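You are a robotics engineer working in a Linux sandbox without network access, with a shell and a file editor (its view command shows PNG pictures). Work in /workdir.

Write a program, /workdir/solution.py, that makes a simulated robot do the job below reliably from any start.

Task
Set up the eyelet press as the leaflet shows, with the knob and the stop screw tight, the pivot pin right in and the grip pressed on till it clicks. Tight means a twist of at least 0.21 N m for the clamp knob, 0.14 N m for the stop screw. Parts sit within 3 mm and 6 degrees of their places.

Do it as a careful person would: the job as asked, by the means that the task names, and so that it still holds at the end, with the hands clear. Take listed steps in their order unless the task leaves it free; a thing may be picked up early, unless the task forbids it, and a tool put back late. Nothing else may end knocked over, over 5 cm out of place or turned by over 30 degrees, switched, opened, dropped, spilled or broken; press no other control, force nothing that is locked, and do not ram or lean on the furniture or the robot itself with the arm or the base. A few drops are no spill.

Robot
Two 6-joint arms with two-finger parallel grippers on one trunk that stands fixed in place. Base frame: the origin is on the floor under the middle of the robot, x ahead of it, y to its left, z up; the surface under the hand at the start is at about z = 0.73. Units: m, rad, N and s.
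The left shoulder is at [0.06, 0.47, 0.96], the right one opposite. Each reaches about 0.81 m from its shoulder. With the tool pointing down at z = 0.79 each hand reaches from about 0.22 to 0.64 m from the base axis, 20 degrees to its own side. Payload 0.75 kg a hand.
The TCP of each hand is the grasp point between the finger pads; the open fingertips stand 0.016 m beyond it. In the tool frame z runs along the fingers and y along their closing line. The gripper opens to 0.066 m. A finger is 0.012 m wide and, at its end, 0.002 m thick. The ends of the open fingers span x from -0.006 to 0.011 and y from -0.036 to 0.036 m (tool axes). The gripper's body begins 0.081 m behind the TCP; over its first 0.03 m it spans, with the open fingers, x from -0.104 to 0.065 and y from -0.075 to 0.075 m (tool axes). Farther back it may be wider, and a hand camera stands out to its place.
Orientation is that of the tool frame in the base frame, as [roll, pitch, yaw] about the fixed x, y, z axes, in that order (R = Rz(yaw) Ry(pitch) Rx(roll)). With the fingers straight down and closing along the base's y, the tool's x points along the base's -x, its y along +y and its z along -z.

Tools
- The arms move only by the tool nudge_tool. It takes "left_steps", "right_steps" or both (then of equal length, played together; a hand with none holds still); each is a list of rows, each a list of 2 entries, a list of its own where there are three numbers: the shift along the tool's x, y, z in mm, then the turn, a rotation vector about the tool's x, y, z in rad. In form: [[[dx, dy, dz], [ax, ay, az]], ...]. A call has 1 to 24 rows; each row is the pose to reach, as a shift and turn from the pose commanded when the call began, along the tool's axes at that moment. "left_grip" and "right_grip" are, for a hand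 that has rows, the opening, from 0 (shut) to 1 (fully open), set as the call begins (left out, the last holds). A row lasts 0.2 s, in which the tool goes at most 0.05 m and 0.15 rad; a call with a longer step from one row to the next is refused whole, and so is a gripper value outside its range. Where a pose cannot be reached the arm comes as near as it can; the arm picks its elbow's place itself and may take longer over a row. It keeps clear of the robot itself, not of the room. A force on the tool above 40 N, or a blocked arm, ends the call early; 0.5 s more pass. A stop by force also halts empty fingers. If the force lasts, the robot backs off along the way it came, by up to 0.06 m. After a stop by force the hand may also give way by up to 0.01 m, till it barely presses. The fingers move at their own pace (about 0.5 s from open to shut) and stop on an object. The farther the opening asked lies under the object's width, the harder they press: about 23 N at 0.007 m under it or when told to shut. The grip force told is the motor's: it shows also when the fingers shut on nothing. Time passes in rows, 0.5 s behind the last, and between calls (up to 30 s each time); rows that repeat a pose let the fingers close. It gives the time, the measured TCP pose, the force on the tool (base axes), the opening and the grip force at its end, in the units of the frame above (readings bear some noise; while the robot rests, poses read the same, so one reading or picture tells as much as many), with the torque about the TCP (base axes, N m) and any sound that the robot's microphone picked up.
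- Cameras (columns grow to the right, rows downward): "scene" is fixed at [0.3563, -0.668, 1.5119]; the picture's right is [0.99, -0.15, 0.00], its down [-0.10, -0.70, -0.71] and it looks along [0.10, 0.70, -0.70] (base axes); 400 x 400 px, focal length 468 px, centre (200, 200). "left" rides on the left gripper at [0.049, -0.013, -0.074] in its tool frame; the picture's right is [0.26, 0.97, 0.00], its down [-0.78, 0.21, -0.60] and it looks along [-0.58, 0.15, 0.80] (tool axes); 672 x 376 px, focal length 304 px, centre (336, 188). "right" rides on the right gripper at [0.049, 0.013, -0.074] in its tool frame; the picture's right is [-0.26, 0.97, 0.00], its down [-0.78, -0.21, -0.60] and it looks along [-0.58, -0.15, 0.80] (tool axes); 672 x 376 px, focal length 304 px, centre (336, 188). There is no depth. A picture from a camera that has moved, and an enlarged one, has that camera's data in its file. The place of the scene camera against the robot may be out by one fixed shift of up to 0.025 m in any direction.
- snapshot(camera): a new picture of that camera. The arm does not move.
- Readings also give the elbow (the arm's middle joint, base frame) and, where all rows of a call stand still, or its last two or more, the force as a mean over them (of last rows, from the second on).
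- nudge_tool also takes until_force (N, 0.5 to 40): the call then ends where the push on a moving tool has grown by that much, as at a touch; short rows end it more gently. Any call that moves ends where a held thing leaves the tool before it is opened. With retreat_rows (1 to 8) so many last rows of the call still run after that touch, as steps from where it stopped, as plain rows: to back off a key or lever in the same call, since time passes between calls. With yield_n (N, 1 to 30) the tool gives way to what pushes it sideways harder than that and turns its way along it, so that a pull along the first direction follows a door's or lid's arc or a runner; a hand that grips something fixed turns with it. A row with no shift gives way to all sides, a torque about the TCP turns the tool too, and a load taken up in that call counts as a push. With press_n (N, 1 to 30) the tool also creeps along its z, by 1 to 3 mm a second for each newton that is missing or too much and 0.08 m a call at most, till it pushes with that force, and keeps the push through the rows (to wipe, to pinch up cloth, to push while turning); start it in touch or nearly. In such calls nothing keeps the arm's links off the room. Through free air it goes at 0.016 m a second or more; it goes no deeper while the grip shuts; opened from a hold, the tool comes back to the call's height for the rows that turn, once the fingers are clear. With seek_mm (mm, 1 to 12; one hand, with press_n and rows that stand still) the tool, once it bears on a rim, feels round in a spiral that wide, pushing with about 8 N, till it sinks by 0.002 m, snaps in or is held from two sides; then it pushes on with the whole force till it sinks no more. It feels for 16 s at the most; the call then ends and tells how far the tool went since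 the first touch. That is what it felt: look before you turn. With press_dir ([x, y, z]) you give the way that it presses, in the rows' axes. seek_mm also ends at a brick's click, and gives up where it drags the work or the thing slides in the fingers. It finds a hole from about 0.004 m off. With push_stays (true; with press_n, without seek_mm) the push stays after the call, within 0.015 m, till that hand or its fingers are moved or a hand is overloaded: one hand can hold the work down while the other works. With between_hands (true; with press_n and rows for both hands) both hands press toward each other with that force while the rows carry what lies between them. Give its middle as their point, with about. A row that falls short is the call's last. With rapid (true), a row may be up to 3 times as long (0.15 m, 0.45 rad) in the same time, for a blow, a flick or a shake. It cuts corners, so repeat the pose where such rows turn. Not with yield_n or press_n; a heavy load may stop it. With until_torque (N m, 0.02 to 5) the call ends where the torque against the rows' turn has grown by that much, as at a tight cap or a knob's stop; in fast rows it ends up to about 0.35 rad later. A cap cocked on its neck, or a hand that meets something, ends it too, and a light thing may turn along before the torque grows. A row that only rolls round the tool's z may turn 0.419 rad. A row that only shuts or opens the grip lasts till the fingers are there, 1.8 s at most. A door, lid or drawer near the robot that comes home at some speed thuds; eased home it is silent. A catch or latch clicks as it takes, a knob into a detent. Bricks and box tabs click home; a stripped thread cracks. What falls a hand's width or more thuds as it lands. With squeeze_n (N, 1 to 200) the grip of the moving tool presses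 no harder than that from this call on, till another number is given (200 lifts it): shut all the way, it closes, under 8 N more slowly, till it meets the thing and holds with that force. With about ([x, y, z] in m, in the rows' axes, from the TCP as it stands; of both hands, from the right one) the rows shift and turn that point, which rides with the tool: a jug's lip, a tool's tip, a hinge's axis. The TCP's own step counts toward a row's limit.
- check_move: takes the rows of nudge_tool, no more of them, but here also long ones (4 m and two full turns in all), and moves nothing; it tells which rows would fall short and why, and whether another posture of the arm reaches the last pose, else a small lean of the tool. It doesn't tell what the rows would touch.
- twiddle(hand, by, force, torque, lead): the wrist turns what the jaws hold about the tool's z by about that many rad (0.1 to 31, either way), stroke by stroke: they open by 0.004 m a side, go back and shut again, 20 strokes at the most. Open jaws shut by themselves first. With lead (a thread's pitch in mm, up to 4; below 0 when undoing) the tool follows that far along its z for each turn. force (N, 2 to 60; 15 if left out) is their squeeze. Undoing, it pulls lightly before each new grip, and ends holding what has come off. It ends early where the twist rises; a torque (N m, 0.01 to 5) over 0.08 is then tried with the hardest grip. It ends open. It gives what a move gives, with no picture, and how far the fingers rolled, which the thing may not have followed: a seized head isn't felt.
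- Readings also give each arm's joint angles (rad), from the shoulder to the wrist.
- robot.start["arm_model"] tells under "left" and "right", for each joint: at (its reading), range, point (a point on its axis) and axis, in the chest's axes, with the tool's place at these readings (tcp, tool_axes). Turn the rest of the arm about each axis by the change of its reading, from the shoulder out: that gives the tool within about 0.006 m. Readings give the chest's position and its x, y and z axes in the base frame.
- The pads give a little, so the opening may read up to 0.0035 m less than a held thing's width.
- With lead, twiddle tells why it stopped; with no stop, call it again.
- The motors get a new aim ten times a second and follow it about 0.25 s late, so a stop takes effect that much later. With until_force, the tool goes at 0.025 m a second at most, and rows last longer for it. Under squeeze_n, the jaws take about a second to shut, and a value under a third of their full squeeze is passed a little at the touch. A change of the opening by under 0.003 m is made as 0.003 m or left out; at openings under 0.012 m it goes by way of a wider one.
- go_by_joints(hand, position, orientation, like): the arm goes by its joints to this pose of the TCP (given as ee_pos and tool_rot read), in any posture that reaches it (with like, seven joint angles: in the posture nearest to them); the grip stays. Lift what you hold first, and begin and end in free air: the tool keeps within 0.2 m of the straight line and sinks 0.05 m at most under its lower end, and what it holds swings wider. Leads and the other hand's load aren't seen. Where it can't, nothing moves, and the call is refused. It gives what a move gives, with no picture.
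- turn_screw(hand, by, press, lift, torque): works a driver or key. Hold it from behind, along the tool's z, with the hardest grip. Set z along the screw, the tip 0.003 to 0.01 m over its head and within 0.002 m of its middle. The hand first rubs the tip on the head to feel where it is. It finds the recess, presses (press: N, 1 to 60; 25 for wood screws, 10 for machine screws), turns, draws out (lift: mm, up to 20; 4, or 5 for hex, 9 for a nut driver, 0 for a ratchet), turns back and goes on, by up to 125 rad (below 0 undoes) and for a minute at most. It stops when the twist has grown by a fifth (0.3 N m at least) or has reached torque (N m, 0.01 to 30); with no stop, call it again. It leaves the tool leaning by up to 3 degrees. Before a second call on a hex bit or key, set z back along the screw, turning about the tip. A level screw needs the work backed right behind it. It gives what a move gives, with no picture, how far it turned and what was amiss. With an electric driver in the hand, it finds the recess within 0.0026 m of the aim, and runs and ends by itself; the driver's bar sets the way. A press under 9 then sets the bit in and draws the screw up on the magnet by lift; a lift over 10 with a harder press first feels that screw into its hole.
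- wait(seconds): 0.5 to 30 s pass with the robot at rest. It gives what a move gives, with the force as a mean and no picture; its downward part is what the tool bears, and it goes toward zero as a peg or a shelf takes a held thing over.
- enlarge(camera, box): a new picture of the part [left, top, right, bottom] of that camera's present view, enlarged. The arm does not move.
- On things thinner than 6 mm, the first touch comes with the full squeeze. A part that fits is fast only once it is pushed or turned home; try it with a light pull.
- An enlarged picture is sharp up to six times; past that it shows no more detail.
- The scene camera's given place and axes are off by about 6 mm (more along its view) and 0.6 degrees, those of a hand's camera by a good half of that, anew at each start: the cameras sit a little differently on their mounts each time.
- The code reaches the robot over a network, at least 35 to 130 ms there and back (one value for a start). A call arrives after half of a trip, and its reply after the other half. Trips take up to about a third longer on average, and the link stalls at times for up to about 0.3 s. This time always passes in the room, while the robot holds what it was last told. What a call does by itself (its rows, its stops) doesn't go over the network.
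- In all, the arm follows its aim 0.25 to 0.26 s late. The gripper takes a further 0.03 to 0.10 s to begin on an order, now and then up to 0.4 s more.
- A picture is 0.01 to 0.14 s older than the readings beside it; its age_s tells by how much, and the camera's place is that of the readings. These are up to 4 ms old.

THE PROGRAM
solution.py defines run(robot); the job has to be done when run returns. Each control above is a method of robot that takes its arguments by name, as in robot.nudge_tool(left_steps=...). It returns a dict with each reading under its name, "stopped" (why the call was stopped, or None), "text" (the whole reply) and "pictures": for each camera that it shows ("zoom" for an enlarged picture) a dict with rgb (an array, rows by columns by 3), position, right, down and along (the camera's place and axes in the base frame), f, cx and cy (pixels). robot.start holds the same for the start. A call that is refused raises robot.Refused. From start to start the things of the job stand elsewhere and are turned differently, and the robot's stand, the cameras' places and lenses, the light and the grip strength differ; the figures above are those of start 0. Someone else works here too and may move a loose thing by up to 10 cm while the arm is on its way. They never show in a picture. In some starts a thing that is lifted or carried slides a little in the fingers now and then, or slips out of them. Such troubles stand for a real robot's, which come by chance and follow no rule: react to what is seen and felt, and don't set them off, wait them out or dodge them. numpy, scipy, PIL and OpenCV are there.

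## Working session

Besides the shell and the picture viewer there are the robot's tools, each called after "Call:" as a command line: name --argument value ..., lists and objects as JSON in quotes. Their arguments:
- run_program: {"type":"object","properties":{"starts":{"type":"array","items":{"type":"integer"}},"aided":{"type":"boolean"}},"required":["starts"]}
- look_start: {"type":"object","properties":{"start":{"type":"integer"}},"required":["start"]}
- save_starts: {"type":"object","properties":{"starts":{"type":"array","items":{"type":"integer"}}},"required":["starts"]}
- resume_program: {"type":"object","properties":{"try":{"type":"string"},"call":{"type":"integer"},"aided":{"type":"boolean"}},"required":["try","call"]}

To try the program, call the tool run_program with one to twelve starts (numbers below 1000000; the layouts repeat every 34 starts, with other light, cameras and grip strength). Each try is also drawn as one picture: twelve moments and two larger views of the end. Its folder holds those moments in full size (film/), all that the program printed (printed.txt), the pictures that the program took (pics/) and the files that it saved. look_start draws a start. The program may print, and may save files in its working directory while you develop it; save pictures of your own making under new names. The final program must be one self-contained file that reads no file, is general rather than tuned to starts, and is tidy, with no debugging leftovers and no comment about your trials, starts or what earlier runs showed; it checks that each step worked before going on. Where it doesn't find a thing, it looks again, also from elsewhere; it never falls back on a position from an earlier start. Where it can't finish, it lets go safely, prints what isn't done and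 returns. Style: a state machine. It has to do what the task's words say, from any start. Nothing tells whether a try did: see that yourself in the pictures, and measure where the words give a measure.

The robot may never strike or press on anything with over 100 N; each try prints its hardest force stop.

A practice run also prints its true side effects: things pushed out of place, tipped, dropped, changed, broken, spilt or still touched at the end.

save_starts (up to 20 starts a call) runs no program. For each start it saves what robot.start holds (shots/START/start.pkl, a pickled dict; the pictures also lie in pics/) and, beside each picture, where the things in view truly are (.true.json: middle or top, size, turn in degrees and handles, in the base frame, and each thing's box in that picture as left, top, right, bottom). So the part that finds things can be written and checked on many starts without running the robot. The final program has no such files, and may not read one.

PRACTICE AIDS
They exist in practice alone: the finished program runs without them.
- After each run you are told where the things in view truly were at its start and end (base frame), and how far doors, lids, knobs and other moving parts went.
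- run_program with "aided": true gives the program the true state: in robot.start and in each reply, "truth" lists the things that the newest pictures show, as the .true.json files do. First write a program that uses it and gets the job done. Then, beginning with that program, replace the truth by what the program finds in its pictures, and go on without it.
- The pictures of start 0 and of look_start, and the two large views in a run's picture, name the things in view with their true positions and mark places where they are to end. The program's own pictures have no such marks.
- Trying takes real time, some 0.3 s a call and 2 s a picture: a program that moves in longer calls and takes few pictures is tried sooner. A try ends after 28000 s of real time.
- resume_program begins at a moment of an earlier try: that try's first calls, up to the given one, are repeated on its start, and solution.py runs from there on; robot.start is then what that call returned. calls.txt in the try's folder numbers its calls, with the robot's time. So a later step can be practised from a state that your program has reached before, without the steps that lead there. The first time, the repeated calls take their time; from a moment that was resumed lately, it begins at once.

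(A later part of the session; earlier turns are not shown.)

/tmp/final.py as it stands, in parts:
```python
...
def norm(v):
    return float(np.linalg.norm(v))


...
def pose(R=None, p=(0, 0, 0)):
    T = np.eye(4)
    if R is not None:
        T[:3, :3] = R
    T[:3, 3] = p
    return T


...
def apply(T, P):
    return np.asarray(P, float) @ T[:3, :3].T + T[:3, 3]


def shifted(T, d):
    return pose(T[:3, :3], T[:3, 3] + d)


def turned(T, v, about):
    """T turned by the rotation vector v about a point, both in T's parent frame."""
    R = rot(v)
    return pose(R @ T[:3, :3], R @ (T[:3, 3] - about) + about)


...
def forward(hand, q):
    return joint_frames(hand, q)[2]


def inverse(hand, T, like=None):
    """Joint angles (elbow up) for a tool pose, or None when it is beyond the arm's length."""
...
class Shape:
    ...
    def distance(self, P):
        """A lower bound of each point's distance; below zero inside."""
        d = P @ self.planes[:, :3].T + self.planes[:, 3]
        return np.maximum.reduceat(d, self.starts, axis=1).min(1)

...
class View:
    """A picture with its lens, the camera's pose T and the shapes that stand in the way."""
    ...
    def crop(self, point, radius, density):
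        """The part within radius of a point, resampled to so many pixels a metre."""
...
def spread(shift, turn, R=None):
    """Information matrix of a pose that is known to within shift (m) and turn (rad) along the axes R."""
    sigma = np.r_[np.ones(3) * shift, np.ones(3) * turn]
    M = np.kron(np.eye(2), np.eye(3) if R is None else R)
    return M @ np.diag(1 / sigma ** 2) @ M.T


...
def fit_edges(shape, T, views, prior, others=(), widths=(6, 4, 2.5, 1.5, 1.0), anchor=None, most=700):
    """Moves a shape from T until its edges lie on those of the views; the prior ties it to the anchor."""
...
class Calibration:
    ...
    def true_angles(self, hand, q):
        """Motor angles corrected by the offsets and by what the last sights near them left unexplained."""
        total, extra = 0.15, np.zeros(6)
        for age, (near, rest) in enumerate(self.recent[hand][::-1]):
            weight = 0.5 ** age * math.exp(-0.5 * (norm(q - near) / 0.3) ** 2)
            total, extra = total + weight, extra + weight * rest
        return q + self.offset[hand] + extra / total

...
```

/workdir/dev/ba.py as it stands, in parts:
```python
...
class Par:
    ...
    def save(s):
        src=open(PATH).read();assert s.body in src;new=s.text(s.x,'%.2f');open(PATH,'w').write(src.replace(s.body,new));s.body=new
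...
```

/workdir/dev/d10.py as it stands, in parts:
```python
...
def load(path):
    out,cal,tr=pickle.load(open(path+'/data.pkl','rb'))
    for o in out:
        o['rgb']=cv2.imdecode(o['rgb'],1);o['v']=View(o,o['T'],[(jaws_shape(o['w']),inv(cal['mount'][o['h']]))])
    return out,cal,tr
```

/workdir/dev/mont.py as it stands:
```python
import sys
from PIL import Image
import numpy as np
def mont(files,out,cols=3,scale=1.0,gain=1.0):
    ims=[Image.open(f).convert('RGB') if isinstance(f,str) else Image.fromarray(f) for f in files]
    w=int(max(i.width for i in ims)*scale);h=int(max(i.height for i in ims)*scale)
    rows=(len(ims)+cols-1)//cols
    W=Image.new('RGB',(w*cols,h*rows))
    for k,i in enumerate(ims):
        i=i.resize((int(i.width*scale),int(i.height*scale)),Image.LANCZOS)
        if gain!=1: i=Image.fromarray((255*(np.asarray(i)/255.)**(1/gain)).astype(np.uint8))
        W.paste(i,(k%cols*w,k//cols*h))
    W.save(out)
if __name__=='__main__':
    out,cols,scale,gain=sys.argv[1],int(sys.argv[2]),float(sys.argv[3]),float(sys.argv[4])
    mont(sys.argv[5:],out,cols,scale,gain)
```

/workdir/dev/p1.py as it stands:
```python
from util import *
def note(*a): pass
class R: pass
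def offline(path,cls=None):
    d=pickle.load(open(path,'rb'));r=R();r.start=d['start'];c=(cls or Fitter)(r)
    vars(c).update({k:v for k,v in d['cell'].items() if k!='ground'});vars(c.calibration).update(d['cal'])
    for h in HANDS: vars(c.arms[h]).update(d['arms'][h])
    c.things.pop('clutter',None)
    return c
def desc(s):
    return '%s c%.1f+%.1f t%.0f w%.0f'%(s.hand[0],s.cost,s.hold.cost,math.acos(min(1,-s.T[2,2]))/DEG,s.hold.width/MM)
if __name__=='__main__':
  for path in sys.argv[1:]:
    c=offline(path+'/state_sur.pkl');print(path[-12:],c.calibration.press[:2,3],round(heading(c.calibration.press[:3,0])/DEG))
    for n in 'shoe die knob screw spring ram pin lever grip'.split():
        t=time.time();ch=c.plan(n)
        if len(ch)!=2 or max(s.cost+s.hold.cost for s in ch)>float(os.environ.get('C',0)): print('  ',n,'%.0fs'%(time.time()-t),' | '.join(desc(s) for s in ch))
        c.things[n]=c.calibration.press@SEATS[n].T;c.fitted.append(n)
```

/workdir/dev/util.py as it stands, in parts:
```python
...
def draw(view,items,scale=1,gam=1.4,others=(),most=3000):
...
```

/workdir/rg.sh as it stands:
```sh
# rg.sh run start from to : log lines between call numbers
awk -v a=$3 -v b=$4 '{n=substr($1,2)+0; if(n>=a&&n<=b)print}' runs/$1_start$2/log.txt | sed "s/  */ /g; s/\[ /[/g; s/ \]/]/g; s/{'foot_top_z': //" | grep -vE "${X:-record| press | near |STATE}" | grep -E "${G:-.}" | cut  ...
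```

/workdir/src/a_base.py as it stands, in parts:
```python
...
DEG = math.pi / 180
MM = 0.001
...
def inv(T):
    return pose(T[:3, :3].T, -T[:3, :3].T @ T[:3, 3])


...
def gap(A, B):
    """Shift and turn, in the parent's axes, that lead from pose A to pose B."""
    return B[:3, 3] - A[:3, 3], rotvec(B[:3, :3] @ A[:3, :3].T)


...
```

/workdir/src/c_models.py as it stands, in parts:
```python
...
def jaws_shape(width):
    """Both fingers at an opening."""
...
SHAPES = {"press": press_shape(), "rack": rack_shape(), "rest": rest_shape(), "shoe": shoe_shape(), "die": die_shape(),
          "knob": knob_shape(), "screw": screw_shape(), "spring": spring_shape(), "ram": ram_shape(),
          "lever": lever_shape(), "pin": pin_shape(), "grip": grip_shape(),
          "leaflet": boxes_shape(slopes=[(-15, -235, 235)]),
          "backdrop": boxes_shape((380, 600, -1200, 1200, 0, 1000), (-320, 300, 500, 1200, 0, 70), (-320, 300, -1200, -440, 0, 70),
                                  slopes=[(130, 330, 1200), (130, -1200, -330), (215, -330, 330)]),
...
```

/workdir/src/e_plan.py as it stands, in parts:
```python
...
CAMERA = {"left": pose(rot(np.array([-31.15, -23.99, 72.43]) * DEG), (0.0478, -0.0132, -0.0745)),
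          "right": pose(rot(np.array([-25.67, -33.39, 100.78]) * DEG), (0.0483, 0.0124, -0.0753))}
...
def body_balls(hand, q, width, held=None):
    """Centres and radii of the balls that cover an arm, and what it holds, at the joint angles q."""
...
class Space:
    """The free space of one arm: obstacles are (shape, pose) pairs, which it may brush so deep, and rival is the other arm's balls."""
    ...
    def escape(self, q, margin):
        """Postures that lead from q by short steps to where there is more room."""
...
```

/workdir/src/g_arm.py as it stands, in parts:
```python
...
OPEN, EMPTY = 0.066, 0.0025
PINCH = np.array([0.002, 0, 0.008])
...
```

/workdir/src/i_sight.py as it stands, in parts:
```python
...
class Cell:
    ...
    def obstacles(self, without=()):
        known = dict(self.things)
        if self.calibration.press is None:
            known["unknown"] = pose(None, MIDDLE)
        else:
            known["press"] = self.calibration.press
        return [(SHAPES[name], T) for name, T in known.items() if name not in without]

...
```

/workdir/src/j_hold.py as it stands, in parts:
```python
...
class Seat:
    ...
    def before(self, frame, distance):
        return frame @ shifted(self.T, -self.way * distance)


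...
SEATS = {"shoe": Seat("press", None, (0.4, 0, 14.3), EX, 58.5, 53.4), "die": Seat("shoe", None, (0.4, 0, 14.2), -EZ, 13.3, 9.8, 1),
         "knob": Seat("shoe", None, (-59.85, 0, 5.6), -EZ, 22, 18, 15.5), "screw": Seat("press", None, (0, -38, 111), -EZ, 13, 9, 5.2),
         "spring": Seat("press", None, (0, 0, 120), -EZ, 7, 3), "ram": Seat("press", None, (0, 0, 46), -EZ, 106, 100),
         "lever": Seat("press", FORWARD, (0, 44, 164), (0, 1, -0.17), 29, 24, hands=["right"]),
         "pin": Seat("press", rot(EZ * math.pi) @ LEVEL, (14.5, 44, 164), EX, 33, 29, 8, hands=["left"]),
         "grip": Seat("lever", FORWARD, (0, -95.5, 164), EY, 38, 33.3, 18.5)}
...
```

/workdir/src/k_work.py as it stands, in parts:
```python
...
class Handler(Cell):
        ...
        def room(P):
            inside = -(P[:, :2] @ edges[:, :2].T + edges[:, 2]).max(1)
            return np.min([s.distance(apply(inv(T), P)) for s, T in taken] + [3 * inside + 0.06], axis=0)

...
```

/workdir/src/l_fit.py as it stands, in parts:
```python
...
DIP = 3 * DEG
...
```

```bash
cd /workdir && head -12 dev/p2.py | cut -c1-200; cat > dev/p19.py <<'E'
from p2 import *
import json
c=offline('/workdir/runs/047_start16/state_sur.pkl')
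for n in SEATS: c.things[n]=c.calibration.press@SEATS[n].T
for k in (927,930,933,939):
    j=json.load(open('/workdir/runs/047_start16/pics/%d_right.json'%k))
    cam=pose(Rotation.from_matrix(np.c_[j['right'],j['down'],j['along']]).as_matrix(),j['position'])
    q=inverse('right',cam@inv(CAMERA['right']))
    qt=c.calibration.true_angles('right',q)
    sp=Space('right',c.obstacles(),OPEN)
    print(k,np.round(q,2),np.round(apply(inv(c.calibration.press),forward('right',qt)[:3,3])/MM),round(sp.room(qt),3))
E
cd dev && python p19.py 2>&1 | tail -5
```

```text
from p1 import *
import collections
def why(c,n,places,hands=HANDS):
    names={id(v):k for k,v in SHAPES.items()}
    for h in hands:
        sp=Space(h,c.obstacles((n,)),OPEN);cnt=collections.Counter()
        for pl in places:
          for H in holds(n):
            for A in alike(n,pl.P):
                T=A@inv(H.G)
                if T[2,2]>(.2 if pl.seated else -.3) or abs(T[2,1])>pl.slant: continue
                s=Stance(h,H,T,pl);w=round(H.width/MM)
927 [ 1.27  0.58  1.33 -0.73  1.29  0.17] [ -83. -124.  200.] 0.041
930 [ 1.09  0.61  1.7  -0.31  0.22 -0.41] [-84. -75.  75.] 0.033
933 [ 1.22  0.84  1.44 -1.11  0.55  0.74] [-63. -41.  47.] 0.001
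939 [ 1.18  0.51  1.77 -0.58  0.28  0.36] [-121.  -70.  109.] 0.025
```

```bash
cd /workdir && cat >> dev/p19.py <<'E'
    if k==933:
        P,r=body_balls('right',qt,OPEN)
        for n,T in c.things.items():
            d=SHAPES[n].distance(apply(inv(T),P))-r;i=d.argmin()
            if d[i]<.05: print('  ',n,round(d[i],3),np.round(apply(inv(forward('right',qt)),P[i])/MM),r[i])
        sp=Space('right',c.obstacles(['clutter']),OPEN);print(sp.room(qt))
        for p in sp.escape(qt,.025): print('  esc',np.round(apply(inv(c.calibration.press),forward('right',p)[:3,3])/MM),round(sp.room(p),3))
E
cd dev && python p19.py 2>&1 | tail -16; sed -n '/^def hand_balls/,/^def off_stand/p' ../src/e_plan.py | head -40
```

```text
933 [ 1.22  0.84  1.44 -1.11  0.55  0.74] [-63. -41.  47.] 0.001
   lever 0.037 [-22. -57. -38.] 0.0035
   ram 0.046 [ -3. -35.  17.] 0.0
   screw 0.027 [-19. -53. -27.] 0.0026363636363636363
   shoe 0.005 [-8. 40.  4.] 0.0
   knob 0.018 [-6. 34.  9.] 0.0
   spring 0.046 [-10. -43.  -2.] 0.00036363636363636367
   die 0.047 [ -3. -33.  16.] 0.0
0.001466629008872962
  esc [-63. -41.  47.] 0.001
  esc [-70. -47.  53.] 0.009
  esc [-70. -54.  60.] 0.015
  esc [-71. -61.  67.] 0.022
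  esc [-72. -68.  74.] 0.029
  esc [-72. -75.  81.] 0.036
939 [ 1.18  0.51  1.77 -0.58  0.28  0.36] [-121.  -70.  109.] 0.025
def hand_balls(hand, width_mm):
    """Rows (x, y, z, radius) in the tool's axes that cover the gripper."""
    balls = []
    for z in (16.5, 13, 9, 4, -2, -9, -17, -27, -38, -50, -62, -75):
        back, front = np.interp(z, (-75, -51, 16.5), (-24, -27, -3.3)), np.interp(z, (-75, -50, -38, 16.5), (22, 27, 18, 7))
        inner, outer = 0.09 * (16.5 - z), np.interp(z, (-60, -41, -26, 16.5), (27.5, 25.5, 20, 1.6))
        for x in np.linspace(back, front, 3 if z > -5 else 5):
            balls += [(x, side * (width_mm / 2 + y), z, np.clip((2 - z) / 11, 0, 3.5)) for y in (inner, outer) for side in (1, -1)]
    balls += [(x * (19 if abs(y) < 50 else 9), y, -94, 15) for x in (-1, 1) for y in range(-63, 64, 18)]
    balls += [(-10, 0, z, 33) for z in (-122, -145, -170)] + [(0, 0, -198, 36), (-48, 0, -127, 17)]
    balls += [(x, y, z, 13) for x, z in ((-98, -108), (-103, -119), (-86, -115), (-73, -126)) for y in (-12, 0, 12)]
    balls += [(53, 14 * SIDE[hand], -83, 14), (36, 12 * SIDE[hand], -90, 9), (-31, 0, -96, 12)]
    return np.array(balls) * MM


def body_balls(hand, q, width, held=None):
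    """Centres and radii of the balls that cover an arm, and what it holds, at the joint angles q."""
    points, _, T = joint_frames(hand, q)
    balls = hand_balls(hand, round(width / MM))
    if held is not None:
        balls = np.vstack([balls, np.c_[held, np.zeros(len(held))]])
    limbs = np.vstack([np.linspace(points[2], points[4], 9)[1:], np.linspace(points[1], points[2], 6)[2:]])
    return np.vstack([apply(T, balls[:, :3]), limbs]), np.r_[balls[:, 3], np.full(len(limbs), 0.04)]


def off_stand(P):
```

```bash
cd /workdir && grep -n "    def space" -A9 src/i_sight.py; grep -n "    def obstacles" -A6 src/i_sight.py; python dev/mont.py pics/m1.png 2 0.7 0.8 runs/047_start16/pics/930_right.png runs/047_start16/pics/933_right.png
```

```text
39:    def space(self, hand):
40-        width = self.arms[hand].width if hand in self.held else max(self.arms[hand].width, self.arms[hand].opening)
41-        return Space(hand, self.obstacles(), width, self.held_points(hand), self.body(OTHER[hand]))
42-
43-    def withdraw(self, hand):
44-        """Goes out of a tight spot in a straight line, as far as the arm can, with the fingers open unless they carry a part."""
45-        if hand in self.way_out:
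46-            arm, (T, shift, opening) = self.arms[hand], self.way_out.pop(hand)
47-            if hand not in self.held and arm.told < opening:
48-                arm.relax()
22:    def obstacles(self, without=()):
23-        known = dict(self.things)
24-        if self.calibration.press is None:
25-            known["unknown"] = pose(None, MIDDLE)
26-        else:
27-            known["press"] = self.calibration.press
28-        return [(SHAPES[name], T) for name, T in known.items() if name not in without]
```

View /workdir/pics/m1.png

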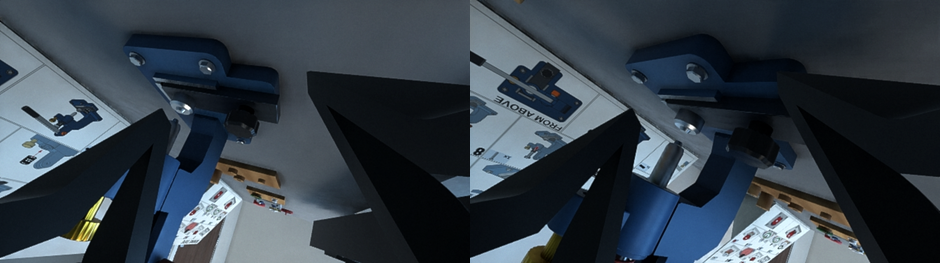

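```bash
cd /workdir && grep -n "DEV.moves" -B3 -A3 dev/hooks.py | cut -c1-220 | tail -12; grep -h TEXT runs/04[37]_*/log.txt | sed 's/^\[[0-9]*\] //; s/[0-9.]\+/N/g' | sort | uniq -c | sort -rn | head -8 | cut -c1-200
```

```text
54-def where(c,h):
55-    n,G=c.held[h];X=inv(c.calibration.press)@c.arms[h].tool()@G
56-    note('HELD',n,'at',X[:3,3]/MM,'z',X[:3,2]/DEG,'x',X[:3,0]/DEG if n in('shoe','lever') else '')
57:DEV.moves=[]
58-def _follow(s,path,pace=0.035,free=True,push=(0,0,0),_f=Arm.follow,**o):
59-    q0,c0,lag,n0=s.q,s.command,s.lag.copy(),DEV.calls
60-    r=_f(s,path,pace,free,push,**o)
61:    DEV.moves.append(dict(n0=n0,n=DEV.calls,hand=s.hand,free=free,pace=pace,push=push,q0=q0,c0=c0,q=s.q,c=s.command,aim=s.aim,way=s.way,lag=lag,held=s.held.get(s.hand),stopped=r,raw=s.reply[s.hand+'_joint angles'],F=s
62-    return r
63-Arm.follow=_follow
64-def setup(robot,run,call):
      9 TEXT ['heard: snap']
      5 TEXT ['right hand out of reach, approached as far as the arm can: row N (row N: the arm would meet the other arm; short by N m and N rad)']
      2 TEXT ['heard: thud, thud']
      1 TEXT ['heard: thud']
```

```bash
cd /workdir && grep "out of reach" runs/04[37]_*/log.txt | cut -c1-200; cat > dev/p20.py <<'E'
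from util import *
import pickle,glob
E=[]
for f in sorted(glob.glob('/workdir/runs/0[34]*/moves.pkl')):
    for m in pickle.load(open(f,'rb')):
        if m['free'] and not m['stopped']:
            d,w=gap(forward(m['hand'],m['aim']),forward(m['hand'],m['q']))
            E.append((norm(d)/MM,norm(w)/DEG,f.split('/')[3],m['n'],m['hand'],np.round(m['q0'],2),np.round(m['aim'],2),np.round((m['q']-m['aim'])/MM)))
print(len(E),np.percentile([e[0] for e in E],[50,90,99,99.7]),np.percentile([e[1] for e in E],[50,90,99,99.7]))
for e in sorted(E,key=lambda e:-e[0])[:12]: print('%.1f %.1f'%e[:2],*e[2:])
E
cd dev && python p20.py | sed 's/  */ /g'
```

```text
runs/047_start16/log.txt:[854] TEXT ['right hand out of reach, approached as far as the arm can: row 3 (row 3: the arm would meet the other arm; short by 0.007 m and 0.0 rad)']
runs/047_start8/log.txt:[921] TEXT ['right hand out of reach, approached as far as the arm can: row 1 (row 1: the arm would meet the other arm; short by 0.004 m and 0.0 rad)']
runs/047_start8/log.txt:[922] TEXT ['right hand out of reach, approached as far as the arm can: row 1 (row 1: the arm would meet the other arm; short by 0.009 m and 0.017 rad)']
runs/047_start8/log.txt:[923] TEXT ['right hand out of reach, approached as far as the arm can: row 1 (row 1: the arm would meet the other arm; short by 0.007 m and 0.017 rad)']
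runs/047_start8/log.txt:[924] TEXT ['right hand out of reach, approached as far as the arm can: row 1 (row 1: the arm would meet the other arm; short by 0.007 m and 0.017 rad)']
4425 [ 1.37 2.95 8.39 353.23] [ 0.28 0.51 1.1 28.48]
569.9 28.5 039_start15 3 right [1.11 0.63 0.77 0. 1.77 1.11] [1.11 0.63 0.76 0. 1.77 1.11] [-1608. -1128. 1236. -2. -169. -1114.]
569.8 28.7 043_start15 3 right [1.11 0.63 0.77 0. 1.77 1.11] [1.11 0.63 0.76 0. 1.77 1.11] [-1609. -1129. 1236. 0. -169. -1111.]
548.5 28.7 039_start16 3 right [0.98 0.66 0.7 0. 1.8 0.97] [ 0.98 0.66 0.7 -0. 1.79 0.97] [-1475. -1157. 1299. -1. -189. -976.]
548.5 28.7 043_start16 3 right [0.98 0.66 0.7 0. 1.8 0.97] [ 0.98 0.66 0.7 -0. 1.79 0.97] [-1475. -1157. 1299. -1. -189. -976.]
542.3 28.7 039_start18 3 right [ 0.97 0.63 0.76 -0. 1.77 0.97] [0.97 0.63 0.76 0. 1.77 0.97] [-1473. -1131. 1240. -2. -175. -976.]
516.6 28.5 043_start13 3 right [ 1.07 0.4 1.05 -0. 1.7 1.07] [1.07 0.41 1.05 0. 1.71 1.07] [-1579. -909. 951. 6. -107. -1085.]
472.5 28.8 043_start2 3 right [ 1.05 0.24 1.2 -0. 1.71 1.05] [ 1.05 0.24 1.2 -0. 1.72 1.05] [-1551. -745. 803. 0. -125. -1052.]
472.2 28.7 043_start8 3 right [ 1.05 0.24 1.25 -0. 1.66 1.05] [ 1.05 0.24 1.25 -0. 1.67 1.05] [-1549. -739. 747. 4. -69. -1051.]
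450.8 28.9 039_start5 3 right [0.9 0.25 1.36 0. 1.54 0.9 ] [0.9 0.25 1.35 0. 1.55 0.9 ] [-1402. -758. 647. -4. 56. -901.]
450.7 28.9 043_start5 3 right [0.9 0.25 1.36 0. 1.54 0.9 ] [0.9 0.25 1.35 0. 1.55 0.9 ] [-1400. -756. 644. -6. 59. -898.]
438.9 28.6 039_start12 3 right [ 0.89 0.22 1.4 -0. 1.53 0.89] [ 0.89 0.22 1.41 -0. 1.53 0.89] [-1389. -720. 592. -0. 75. -893.]
435.9 28.9 043_start6 3 right [ 0.89 0.21 1.33 -0. 1.61 0.89] [ 0.89 0.21 1.33 -0. 1.61 0.89] [-1391. -711. 667. 0. -16. -889.]
```

```bash
cd /workdir/dev && sed -i "s/if m\['free'\] and not m\['stopped'\]:/if m['free'] and not m['stopped'] and m['c0'] is not None:/; s/\[:12\]/[:8]/" p20.py && python p20.py | sed 's/  */ /g'; cd ..; X="near| try|drift" W=120 bash rg.sh 047 16 846 859 | head -20
```

```text
4393 [1.36 2.9 6.16 8.36] [0.28 0.5 0.84 1.1 ]
14.3 1.4 043_start7 16 left [ 1.17 0.89 0.53 -0.26 1.29 1.82] [ 0.79 0.64 1.13 0.28 1.05 -0.82] [-2. 12. 20. 1. -7. -2.]
13.1 1.7 039_start7 16 left [ 1.16 0.88 0.54 -0.26 1.29 1.82] [ 0.79 0.64 1.14 0.28 1.05 -0.82] [ 0. 11. 16. -2. 1. 4.]
10.7 0.8 039_start7 7 left [0.93 0.48 0.9 0.09 1.7 0.66] [ 1.11 0.49 0.93 -0.11 1.47 0.31] [ 5. 25. -12. -3. -2. -2.]
10.3 1.8 039_start7 702 right [-0.49 -0.49 2. -0.04 1.63 -0.04] [ 1.15 0.68 0.95 -0.65 1.26 -2.81] [ 1. -14. -9. 15. -2. 3.]
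9.6 0.9 039_start18 562 left [1.19 1.17 0.61 0.01 1.33 1.67] [1.18 1.17 0.59 0.02 1.35 1.67] [ 0. -6. -17. 2. 7. 1.]
9.3 0.6 039_start18 561 left [1.18 1.17 0.58 0.02 1.35 1.67] [1.18 1.17 0.59 0.02 1.35 1.67] [ 1. 6. 17. -1. -14. 3.]
9.2 1.1 039_start7 649 right [-0.49 -0.49 2.01 -0.04 1.63 -0.05] [0.54 0.91 0.71 0.25 1.25 0.4 ] [ 3. -8. -7. 12. 0. 3.]
9.2 0.9 039_start16 1024 left [-0.53 -0.5 2. 0.07 1.61 -0.08] [ 1.1 0.88 0.99 0.03 1.37 -0.52] [ 1. -7. -16. 7. 9. -4.]
[846] step 28.8 0 28.2 [-0.3 -0.02 -1.]
[847] step 22.6 0 22.9 [-0.34 -0.01 -0.65]
[848] step 16.5 0 16.6 [-0.09 -0.01 -0.43]
[848] STATE releasing grip
[849] MOVED lever by [-1.99 0.19 0.] tilt 91 90 since 848
[849] step 0 4 -1.48 [-3.09 0.12 0.39]
[850] step 0 8 -1.68 [-2.19 0.09 0.39]
[851] TEXT ['heard: snap']
[851] step 0 11 -2.84 [-2.26 0.09 0.51]
[854] TEXT ['right hand out of reach, approached as far as the arm can: row 3 (row 3: the arm would meet the other arm; 
[854] STATE choosing grip
[854] STATE checking grip
```

```bash
cd /workdir && grep -n "STATE inserting" runs/047_start8/log.txt runs/047_start16/log.txt | cut -d: -f3 | tr '\n' ' '; echo; n=$(grep -m1 "STATE inserting pin" runs/047_start8/log.txt | sed 's/\[\([0-9]*\)\].*/\1/'); X="near| try| press |STATE" W=100 bash rg.sh 047 8 $((n-22)) $((n+26)) | head -52
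```

```text
[94] STATE inserting shoe [130] STATE inserting die [183] STATE inserting knob [371] STATE inserting screw [544] STATE inserting spring [594] STATE inserting ram [665] STATE inserting lever [684] STATE inserting pin [845] STATE inserting lever [866] STATE inserting pin [906] STATE inserting grip [104] STATE inserting shoe [144] STATE inserting die [176] STATE inserting knob [337] STATE inserting screw [456] STATE inserting spring [485] STATE inserting ram [562] STATE inserting lever [580] STATE inserting pin [741] STATE inserting lever [791] STATE inserting pin [833] STATE inserting grip 
[662] at part [-0.28 -0.41 0.47]
[663] gripped lever 11.9 27.8
[665] inspect lever 0.806 225 [1.31 -0.02 2.27] [-0.05 -0.88 -0.08] 11.9
[665] PLAN lever r c1.0+0.0 t29
[669] inspect lever 0.878 232 [-0.03 -0.1 -0.06] [0.1 0.11 0.18] 11.9
[671] inspect lever 0.884 221 [-0.02 0.01 -0.02] [-0.04 -0.15 -0.07] 11.9
[671] drift [0.04 0. 0.21] off [0.05 -0.24 -1.44]
[675] gauge 0.723 180 [-0.6 0.99 -0.73] [0.74 0.74 0.71 0.71 0.67 0.65 0.72 0.72 0.72 0.62 0.56 0.52
[675] drift [0.24 -0.18 0.81] off [-0.15 -0.32 -1.9]
[678] step 19.5 0 18.9 [-0.67 -0.36 -2.09]
[679] step 12.3 0 12.9 [-0.49 -0.43 -2.51]
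[680] step 5.17 0 6.2 [0.03 -0.34 -2.]
[681] step -2 0 0.743 [1.58 -0.62 -3.66]
[682] cradle 1 1.52 -4.58
[683] cradle -0.986 -2.9
[684] PLAN pin l c0.4+0.0 t35
[688] inspect pin 0.698 253 [0.27 0.28 -0.56] [-0.32 -0.14 -0.87] 16.5
[690] inspect pin 0.689 252 [-0.03 0.01 -0.03] [-0.02 -0.08 -0.06] 16.5
[690] drift [-0.23 -0.3 0.04] off [-0. -0.03 -0.2]
[692] step 24.5 0 24.9 [-0. -0.08 0.21]
[693] step 18.3 0 21 [-0. -0.56 -0.19]
[694] step 12.2 0 20.4 [-0. -2.33 -2.79]
[695] step 12.2 4 20.2 [-0. -2.59 -3.18]
[696] step 12.2 7 19.9 [-0. -2.81 -3.12]
[698] inspect pin 0.663 245 [-0.13 0.16 -1.11] [-0.17 -4.29 -0.49] 16.5
[698] drift [-0.22 -0.06 -0.14] off [-0. -1.39 0.03]
[700] drift [-0.22 -0.06 -0.14] off [0. -1.4 0.02]
[704] step 24.5 0 25.8 [-0. -0.15 -0.28]
[705] step 18.3 0 21.1 [-0. -0.64 -0.32]
[706] step 12.2 0 20.1 [-0. -1.59 -2.04]
[707] step 12.2 4 19.9 [-0. -2.25 -2.64]
[708] step 12.2 7 19.9 [-0. -2.58 -2.59]
[710] inspect pin 0.671 254 [0.06 -0.14 -1.19] [0.14 -2.87 0.56] 16.5
[710] drift [-0.26 -0.21 0.03] off [-0. -1.9 0.45]
```

```bash
cd /workdir && X="near| try| press |STATE" W=100 bash rg.sh 047 16 559 592 | head -30; for d in runs/039_* runs/04[37]_*; do grep -E "cradle" $d/log.txt | awk -v d=${d#runs/} '{ if (NF==4) printf "%s: %s %s | ", d, $3, $4}'; done; d=runs/047_start16/dbg; e=runs/047_start8/dbg; python dev/mont.py pics/m1.png 3 0.7 0.8 $(ls $d/*gauge* | head -1) $(ls $d/*near_pin* | sed -n '1p;3p')  $(ls $e/*gauge* | head -1) $(ls $e/*near_pin* | sed -n '1p;3p')
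```

```text
[559] at part [0.56 0.86 0.5]
[560] gripped lever 11.8 32.8
[562] inspect lever 0.811 220 [1.61 0.21 2.76] [-0.13 -1.28 -0.22] 11.8
[562] PLAN lever r c0.4+0.0 t29
[566] inspect lever 0.91 223 [-0.09 -0.06 -0.16] [0.02 0.08 0.03] 11.8
[568] inspect lever 0.908 210 [0.06 -0.06 0.12] [-0.01 -0.05 -0.01] 11.8
[568] drift [0.21 -0.05 -0.01] off [0.41 -0.01 -0.06]
[571] gauge 0.865 237 [-0.16 0.64 -3.9] [0.81 0.8 0.8 0.77 0.79 0.78 0.86 0.87 0.7 0.67 0.66 0.62 0.
[571] drift [0.49 0.32 0.31] off [0.14 0. 0.]
[574] step 19.5 0 19.6 [-0.02 -0.13 -0.76]
[575] step 12.3 0 11.7 [0.12 -0.15 -0.89]
[576] step 5.17 0 5.05 [-0.63 -0.17 -0.98]
[577] step -2 0 -1.06 [-0.37 0.05 0.29]
[578] cradle 1 0.991 -1.94
[579] cradle -1.23 -1.54
[580] PLAN pin l c0.5+0.0 t31
[583] inspect pin 0.741 261 [0.28 -0.04 -0.37] [0.01 0.05 0.06] 16.3
[585] inspect pin 0.755 262 [0.09 -0.03 -0.17] [-0. 0.05 -0.02] 16.3
[585] drift [0.1 -0.08 0.18] off [-0. 1.62 -2.43]
[589] step 24.5 0 27.5 [-0. 0.65 -0.54]
[590] step 24.5 4 21.8 [-0. 0.6 0.92]
[591] step 18.3 0 20 [-0. 0.1 -0.1]
[592] step 12.2 0 19.5 [-0. -1.12 -1.43]
039_start12: -1.34 -0.623 | 039_start14: -0.953 -1.96 | 039_start18: -0.987 -1.03 | 039_start19: -0.622 -1.44 | 039_start5: -0.773 -0.0413 | 043_start15: -0.892 -2.39 | 043_start16: -1.18 -2.38 | 043_start2: -0.241 -0.775 | 043_start2: -0.885 -0.828 | 043_start5: -0.404 -0.59 | 043_start6: -0.571 -1.9 | 047_start16: -1.23 -1.54 | 047_start16: -1.27 -0.688 | 047_start40: -1.36 -1.49 | 047_start45: 0.934 -1.74 | 047_start8: -0.986 -2.9 | 047_start8: -1.1 -1.44 | 
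```

View /workdir/pics/m1.png

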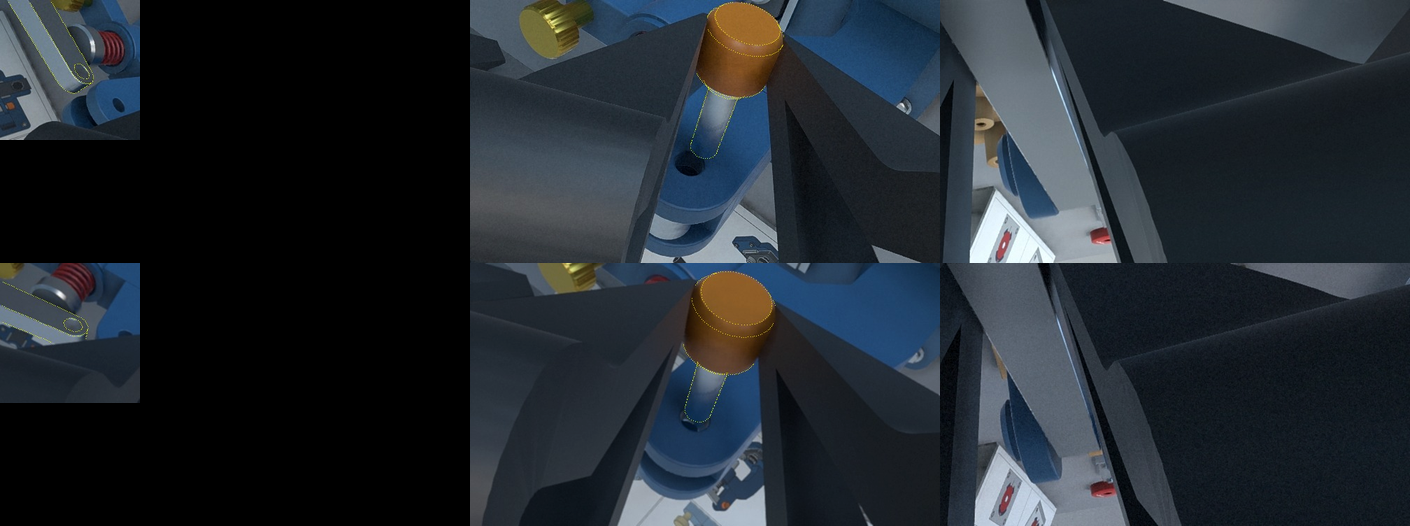

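```bash
cd /workdir && sed -n '/^def press_shape/,/^def /p' src/c_models.py | sed -n '24,48p' | cut -c1-170; grep -n "def pin_shape" -A4 src/c_models.py; grep -h "gauge" runs/039_*/log.txt runs/04[37]_*/log.txt | cut -c1-48 | sed 's/  */ /g' | tr '\n' ';'; grep -n "def draw" -A8 dev/util.py | cut -c1-200; ls runs/047_start16/pics | grep -E "^6[12].*png" | tr '\n' ' '; head -c 600 runs/047_start16/pics/933_right.json; ls runs/047_start16/pics | grep -c true
```

```text
    s.prism([(top, rear), (top, stop), (V(19.74), stop), (high, V(20.20)), (high, rear)], -half, half, ALONG_Y)
    deck, cw, neck, foot = V(120.05), V(14.97), V(12.58), V(46.94)
    spine = [(V(95.83), top), (V(90.01), V(79.75)), (V(81.91), V(106.04)), (V(60.47), deck)]
    throat = [(neck, deck), (neck, V(84.09)), (V(37.93), V(81.83)), (V(51.92), V(65.97)), (V(53.95), V(35.10)), (foot, top)]
    s.prism(spine + throat, -cw, cw, ALONG_X, solid=False)
    for piece in (spine + throat[3:5], spine[2:] + throat[:3], spine[2:] + throat[2:4], spine[:2] + throat[4:]):
        s.slab(piece, -cw, cw, ALONG_X)
    guide, chin, ring, brim, seat = V(18.73), V(80.02), V(17.02), V(123.00), V(11.56)
    s.lathe([(ring, deck), (ring, brim), (V(12.47), brim), (seat, V(121.92)), (seat, deck), (8, deck)])
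    s.bevel = V(0.1276)
    s.lathe([(0, chin), (guide, chin), (guide, deck), (ring, deck)])
    s.rod([(guide, chin), (guide, deck)])
    for a in range(0, 360, 45):
        s.slab(arc(0, 0, ring, a, a + 45, 2) + arc(0, 0, 13, a, a + 45, 1), deck - 1, brim)
    nose = V(10.69)
    s.prism([(-nose, -12)] + arc(0, V(-38.04), nose, 180, 360, 16) + [(nose, -12)], V(100.21), deck)
    py, pz, cheek, slot, face, eye = V(44.05), V(163.91), V(15.94), V(6.47), V(14.45), V(4.44)
    outline = [(py - cheek, deck - 2), (py + cheek, deck - 2)] + arc(py, V(163.77), cheek, 0, 180, 16)
    s.prism(outline, -face, -slot, ALONG_X)
    s.prism(outline, slot, face, ALONG_X)
    s.slab(rect(-slot - 1, slot + 1, py + 9, py + cheek), deck, pz + 6)
    s.rod([(9, face), (9, face + 5)], at(0, py, pz, ALONG_X))
    s.hole(V(7.07), deck)
    s.hole(V(3.42), deck, at(0, V(-37.98)))
    s.hole(eye, face, at(0, py, pz, pose(rot(-EY * 90 * DEG))))
150:def pin_shape():
151-    shaft, boss, r, collar, chin, top = V(3.89), V(6.03), V(8.90), V(28.96), V(32.03), 47.0
152-    return turned_shape([(V(1.65), 0), (shaft, V(1.98)), (shaft, collar)], [(boss, collar), (boss, chin)],
153-                        [(V(7.64), chin), (r, V(32.52)), (r, V(45.20)), (V(7.36), top)]).done()
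154-
[685] gauge 0.776 169 [ 0.58 0.62 -1.64] [0.64 ;[651] gauge 0.836 211 [-0.16 0.58 0.06] [0.76 ;[592] gauge 0.829 224 [ 0.08 1.38 -1.85] [0.74 ;[600] gauge 0.838 217 [0.46 1.45 0.07] [0.74 0.7;[592] gauge 0.829 236 [-0.17 0.9 -2.02] [0.81 ;[903] gauge 0.866 215 [-0.17 2.14 -1.16] [0.82 ;[911] gauge 0.858 215 [ 0.24 1.1 -0.09] [0.74 ;[509] gauge 0.832 215 [ 0.62 0.88 -2.22] [0.73 ;[565] gauge 0.846 212 [ 0.19 1.02 -2.45] [0.74 ;[778] gauge 0.876 219 [-1.14 -0.35 -0.16] [0.76 ;[883] gauge 0.875 208 [-1.82 0.1 -1.97] [0.79 ;[889] gauge 0.859 219 [-1.33 -0.96 -0.15] [0.78 ;[917] gauge 0.863 215 [-0.68 -0.53 -1.57] [0.78 ;[924] gauge 0.872 211 [-1.01 -0.39 0.11] [0.72 ;[819] gauge 0.767 202 [-0.14 0.88 0.73] [0.7 ;[571] gauge 0.865 237 [-0.16 0.64 -3.9 ] [0.81 ;[751] gauge 0.798 202 [-3.42 0.99 -4.05] [0.74 ;[759] gauge 0.757 205 [-2.4 1.66 -0.16] [0.64 ;[767] gauge 0.791 205 [-2.13 1.46 -0.07] [0.66 ;[775] gauge 0.784 201 [0.71 1.65 0.3 ] [0.7 0.7;[783] gauge 0.778 204 [ 0.37 1.07 -0.05] [0.68 ;[782] gauge 0.778 209 [ 0.08 0.74 -0.75] [0.67 ;[706] gauge 0.721 204 [ 0.81 1.05 -1.06] [0.69 ;[675] gauge 0.723 180 [-0.6 0.99 -0.73] [0.74 ;[856] gauge 0.744 171 [-0.17 1.51 -4.06] [0.77 ;22:def draw(view,items,scale=1,gam=1.4,others=(),most=3000):
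23-    im=(255*(view.rgb/255.)**(1/gam)).astype(np.uint8)
24-    im=cv2.resize(im,None,fx=scale,fy=scale,interpolation=cv2.INTER_CUBIC)
25-    cols=[(255,255,0),(0,255,0),(255,0,255),(0,255,255),(255,0,0),(255,255,255)]
26-    for k,(shape,T) in enumerate(items):
27-        i=view.samples(shape,T,others,most)
28-        uv=(view.project(apply(T,shape.P[i]))[0]+.5)*scale-.5
29-        for u,v in np.rint(uv).astype(int): im[v,u]=cols[k%6]
30-    return im
610_zoom.png 616_zoom.png 625_zoom.png 628_right.png 629_zoom.png {"position": [0.2903, -0.0112, 0.804], "right": [-0.7542, 0.5076, -0.4166], "down": [-0.1687, 0.4634, 0.87], "along": [0.6346, 0.7265, -0.2638], "f": 304.1, "cx": 336.0, "cy": 188.0, "age_s": 0.04}0
```

```bash
cd /workdir && cat > dev/p21.py <<'E'
from p2 import *
import json,glob,sys
from PIL import Image
tiles=[]
for run,frac in (('047_start16',(583,600)),('047_start8',(688,705))):
    c=offline('/workdir/runs/%s/state_sur.pkl'%run)
    calls=[l.split() for l in open('/workdir/runs/%s/calls.txt'%run) if l.split()[-1] in('snapshot','enlarge')]
    pics=sorted(glob.glob('/workdir/runs/%s/pics/*.png'%run),key=lambda f:int(f.split('/')[-1].split('_')[0]))
    pics=pics[len(pics)-len(calls):]
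    for cl,f in zip(calls,pics):
        if frac[0]<=int(cl[0])<=frac[1] and 'zoom' in f:
            j=json.load(open(f[:-4]+'.json'));j['rgb']=np.array(Image.open(f).convert('RGB'))
            cam=pose(Rotation.from_matrix(np.c_[j['right'],j['down'],j['along']]).as_matrix(),j['position'])
            if (inv(c.calibration.press)@cam)[1,3]<-.02: continue
            q=inverse('left',cam@inv(CAMERA['left']))
            v=View(j,forward('left',c.calibration.true_angles('left',q))@c.calibration.mount['left'],[(jaws_shape(.0165),inv(c.calibration.mount['left']))])
            P=fit_edges(SHAPES['press'],c.calibration.press,[v],spread(.003,.004),(),(20,12,8,5,3,2,1.5))
            L=P.T@SEATS['lever'].T;L=turned(L,P.T[:3,0]*-DIP,L[:3,3])
            fs=[fit_edges(SHAPES['lever'],shifted(L,P.T[:3,:3]@(0,a*MM,b*MM)),[v],spread((.0002,.002,.002),(.03,.005,.005),P.T[:3,:3]),[(SHAPES['press'],P.T)],(5,3,2,1.5)) for a in(-4,-2,0,2,4) for b in(-4,-2,0,2,4)]
            g=max(fs,key=lambda f:f.support*f.count**.2)
            print(run,cl[0],round(P.support,2),round(g.support,2),g.count,np.round(gap(L,g.T)[0]@P.T[:3,:3]/MM,1))
            v=v.crop(apply(P.T,(-.005,.04,.166)),.028,5000)
            im=draw(v,[(SHAPES['lever'],L)],2,1.8,[(SHAPES['press'],P.T)]);tiles.append(cv2.resize(im,(400,400)))
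Image.fromarray(np.vstack([np.hstack(tiles[:3]),np.hstack(tiles[-3:])])).save('/workdir/pics/m1.png')
E
cd dev && python p21.py
```

```text
047_start16 583 0.67 0.7 62 [0.  4.  6.4]
047_start16 585 0.61 0.72 35 [ 0.  -2.   5.9]
047_start16 596 0.58 0.68 30 [0.  0.  5.7]
047_start8 688 0.63 0.55 86 [ 0. -2.  1.]
047_start8 690 0.56 0.5 25 [-0.  -0.  -0.4]
047_start8 698 0.57 0.76 14 [-0.   2.  -2.3]
```

View /workdir/pics/m1.png

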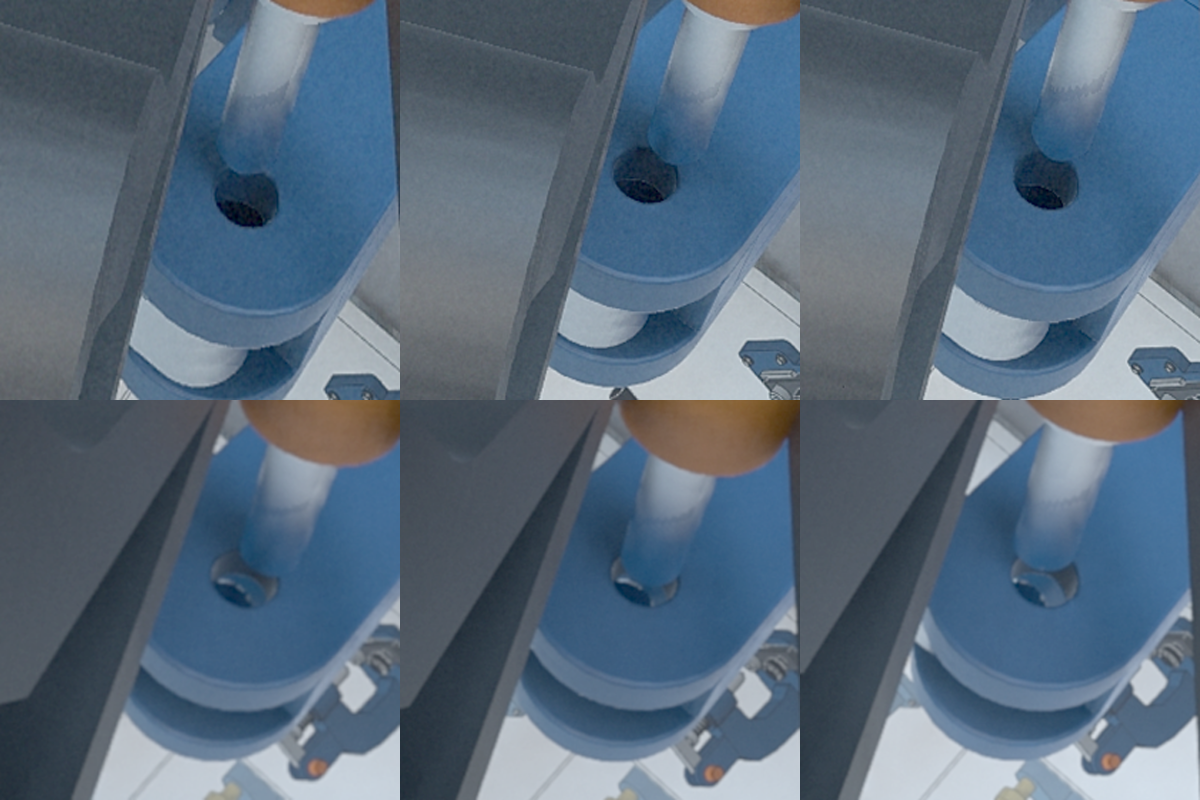

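```bash
cd /workdir && cat > dev/p22.py <<'E'
from p2 import *
import json,glob,sys
from PIL import Image
def views(run,lo,hi):
    calls=[l.split() for l in open('/workdir/runs/%s/calls.txt'%run) if l.split()[-1] in('snapshot','enlarge')]
    pics=sorted(glob.glob('/workdir/runs/%s/pics/*.png'%run),key=lambda f:int(f.split('/')[-1].split('_')[0]))
    for cl,f in zip(calls,pics[len(pics)-len(calls):]):
        if lo<=int(cl[0])<=hi:
            j=json.load(open(f[:-4]+'.json'));j['rgb']=np.array(Image.open(f).convert('RGB'))
            yield int(cl[0]),f,j,pose(Rotation.from_matrix(np.c_[j['right'],j['down'],j['along']]).as_matrix(),j['position'])
def mkview(c,h,j,cam,w):
    q=inverse(h,cam@inv(CAMERA[h]));tool=forward(h,c.calibration.true_angles(h,q))
    return View(j,tool@c.calibration.mount[h],[(jaws_shape(w),inv(c.calibration.mount[h]))]),tool
if __name__=='__main__':
  tiles=[]
  for run,frac in (('047_start16',(564,612)),('047_start8',(667,715))):
    c=offline('/workdir/runs/%s/state_sur.pkl'%run)
    for n,f,j,cam in views(run,*frac):
        if 'right' in f:
            v,tool=mkview(c,'right',j,cam,.012)
            P=c.calibration.press
            L=SEATS['lever'].before(P,0);L=turned(L,P[:3,0]*-DIP,L[:3,3])
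            fs=[fit_edges(SHAPES['lever'],turned(shifted(L,P[:3,:3]@(0,0,b*MM)),P[:3,0]*a*DEG,tool[:3,3]),[v],spread((.001,.0001,.002),(.03,.002,.01),P[:3,:3]),[(SHAPES['press'],P)],(5,3,2,1.5)) for a in(-3,0,3,6,9) for b in(-4,-2,0,2,4)]
            g=max(fs,key=lambda f:f.support*f.count**.2)
            print(run,n,round(g.support,2),g.count,'eye',np.round(gap(L,g.T)[0]@P[:3,:3]/MM,1),'dip',round(g.T[2,2]/DEG,1),'pinch',np.round(apply(inv(P)@tool,PINCH)/MM,1))
            tiles.append(draw(v,[(SHAPES['lever'],g.T),(SHAPES['press'],P)],1,1.8))
  Image.fromarray(np.vstack([tiles[1],tiles[-1]])).save('/workdir/pics/m1.png')
E
cd dev && python p22.py
```

```text
047_start16 565 0.62 273 eye [-0.   0.6  2.9] dip 0.1 pinch [  0.1 -62.1 168.2]
047_start16 598 0.9 238 eye [-0.2  0.6  7.8] dip -1.2 pinch [  0.3 -35.3 171.8]
047_start16 610 0.89 240 eye [-0.3  0.5  8. ] dip -1.2 pinch [  0.2 -35.1 172. ]
047_start8 668 0.64 278 eye [ 1.7  0.  -0.9] dip 2.5 pinch [  0.  -61.2 169.5]
047_start8 700 0.87 247 eye [0.5 0.4 4.6] dip -1.4 pinch [  0.3 -35.  167.9]
047_start8 712 0.87 249 eye [1.1 0.5 4.5] dip -1.2 pinch [  0.7 -35.3 168.2]
```

```bash
cd /workdir && grep -n "relax()\|self\.drift\b" src/[g-km-n]_*.py | cut -c1-140; sed -n '/^def best_sweep/,/^def best_poke/p' src/j_hold.py; sed -n '/^def squared/,/^class Place/p' src/j_hold.py; sed -n '/^def cheapest_chain/,/^def best_sweep/p' src/j_hold.py
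```

```text
src/g_arm.py:96:            self.relax()
src/g_arm.py:112:                self.relax()
src/g_arm.py:178:            self.relax()
src/i_sight.py:48:                arm.relax()
src/m_secure.py:111:        arm.relax()
src/n_job.py:145:        self.arms[self.hand].relax()
def best_sweep(name, P, spaces):
    """The stances, in clockwise order, of the longest easy stroke that turns a part which stands at P."""
    best = (math.inf, [])
    for hand, hold in [(hand, hold) for hand in spaces for hold in holds(name) if hold.firm]:
        ring = [Stance(hand, hold, A @ inv(hold.G), Place(P, [], seated=True)) for A in alike(name, P, NOTCH)[::-1]]
        costs = [s.cost + spaces[hand].crowding(s.q, hold.width + 0.012) if s.cost < best[0] else math.inf for s in ring]
        for first in range(len(ring)):
            worst = costs[first]
            for n in range(1, 19):
                last, worst = (first + n) % len(ring), max(worst, costs[(first + n) % len(ring)])
                if worst == math.inf or np.abs(ring[last].q - ring[last - 1].q).max() > 0.5:
                    break
                cost = worst + 4 * (1 + hold.G[2, 2]) + 70 / n
                if cost < best[0]:
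                    best = (cost, (ring * 2)[first:first + n + 1])
    return best[1]


def best_poke(name, P, spaces):
def squared(name, G):
    """A round part's pose in the tool's frame, spun so that its y lies along the fingers' closing line."""
    x = unit(np.cross(EY, G[:3, 2]))
    return pose(np.c_[x, np.cross(G[:3, 2], x), G[:3, 2]], G[:3, 3]) if name in TURNED else G


class Place:
def cheapest_chain(name, places, spaces, held=None):
    """The cost and the stances, taking and leaving by turns, that bring a part from the first place, or a hand, to a goal.

    Stances are checked against the surroundings only when they come into question.
    """
    grips = [held] * bool(held) + [(hand, hold) for hand in spaces for hold in holds(name)]
    table = {}
    for i, place in enumerate(places):
        poses = np.array([spun(A, roll) for A in alike(name, place.P) for roll in place.rolls])
        for k, (hand, hold) in enumerate(grips):
            served = hand in place.hands and (place.settles is place or hold.width < 0.014)
            tools = poses[:len(poses) * served] @ inv(hold.G)
            slant = max(place.slant, 0.8 if held and k == 0 else 0)
            fit = np.flatnonzero((tools[:, 2, 2] < (0.2 if place.seated else -0.3)) & (np.abs(tools[:, 2, 1]) < slant))
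            table[i, k] = sorted((Stance(hand, hold, tools[n], place, place.rolls[n % len(place.rolls)]) for n in fit),
                                 key=lambda stance: stance.cost)
    onward = np.array([math.inf if place.goal else 0 for place in places])
    source = [places.index(place.settles) for place in places]
    costs = np.array([[table[i, k][0].cost if table[i, k] else math.inf for k in range(len(grips))] for i in range(len(places))])
    fees = np.array([hold.cost + 7 for _, hold in grips])
    while True:
        in_hand = [np.r_[0, np.full(len(grips) - 1, math.inf)] if held else costs[0] + fees]
        lying = [(in_hand[0] + costs).min(1)]
        for _ in range(3):
            in_hand.append(((lying[-1] + onward)[:, None] + costs[source]).min(0) + fees)
            lying.append((in_hand[-1] + costs).min(1))
        total, moves, place = min((lying[n][i], n, i) for n in range(4) for i in np.flatnonzero(onward))
        if total == math.inf:
            return total, []
        cells = []
        for n in range(moves, -1, -1):
            k = (in_hand[n] + costs[place]).argmin()
            cells.append((place, k))
            place = (lying[n - 1] + onward + costs[source, k]).argmin() if n else 0
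            cells += [(source[place], k)] * bool(n or not held)
        cell = next((cell for cell in cells[-1:] + cells if not table[cell][0].checked), None)
        if cell is None:
            return total, [table[cell][0] for cell in cells[::-1]]
        table[cell][0].check(spaces[grips[cell[1]][0]])
        table[cell].sort(key=lambda stance: stance.cost)
        costs[cell] = table[cell][0].cost


def best_sweep(name, P, spaces):
```

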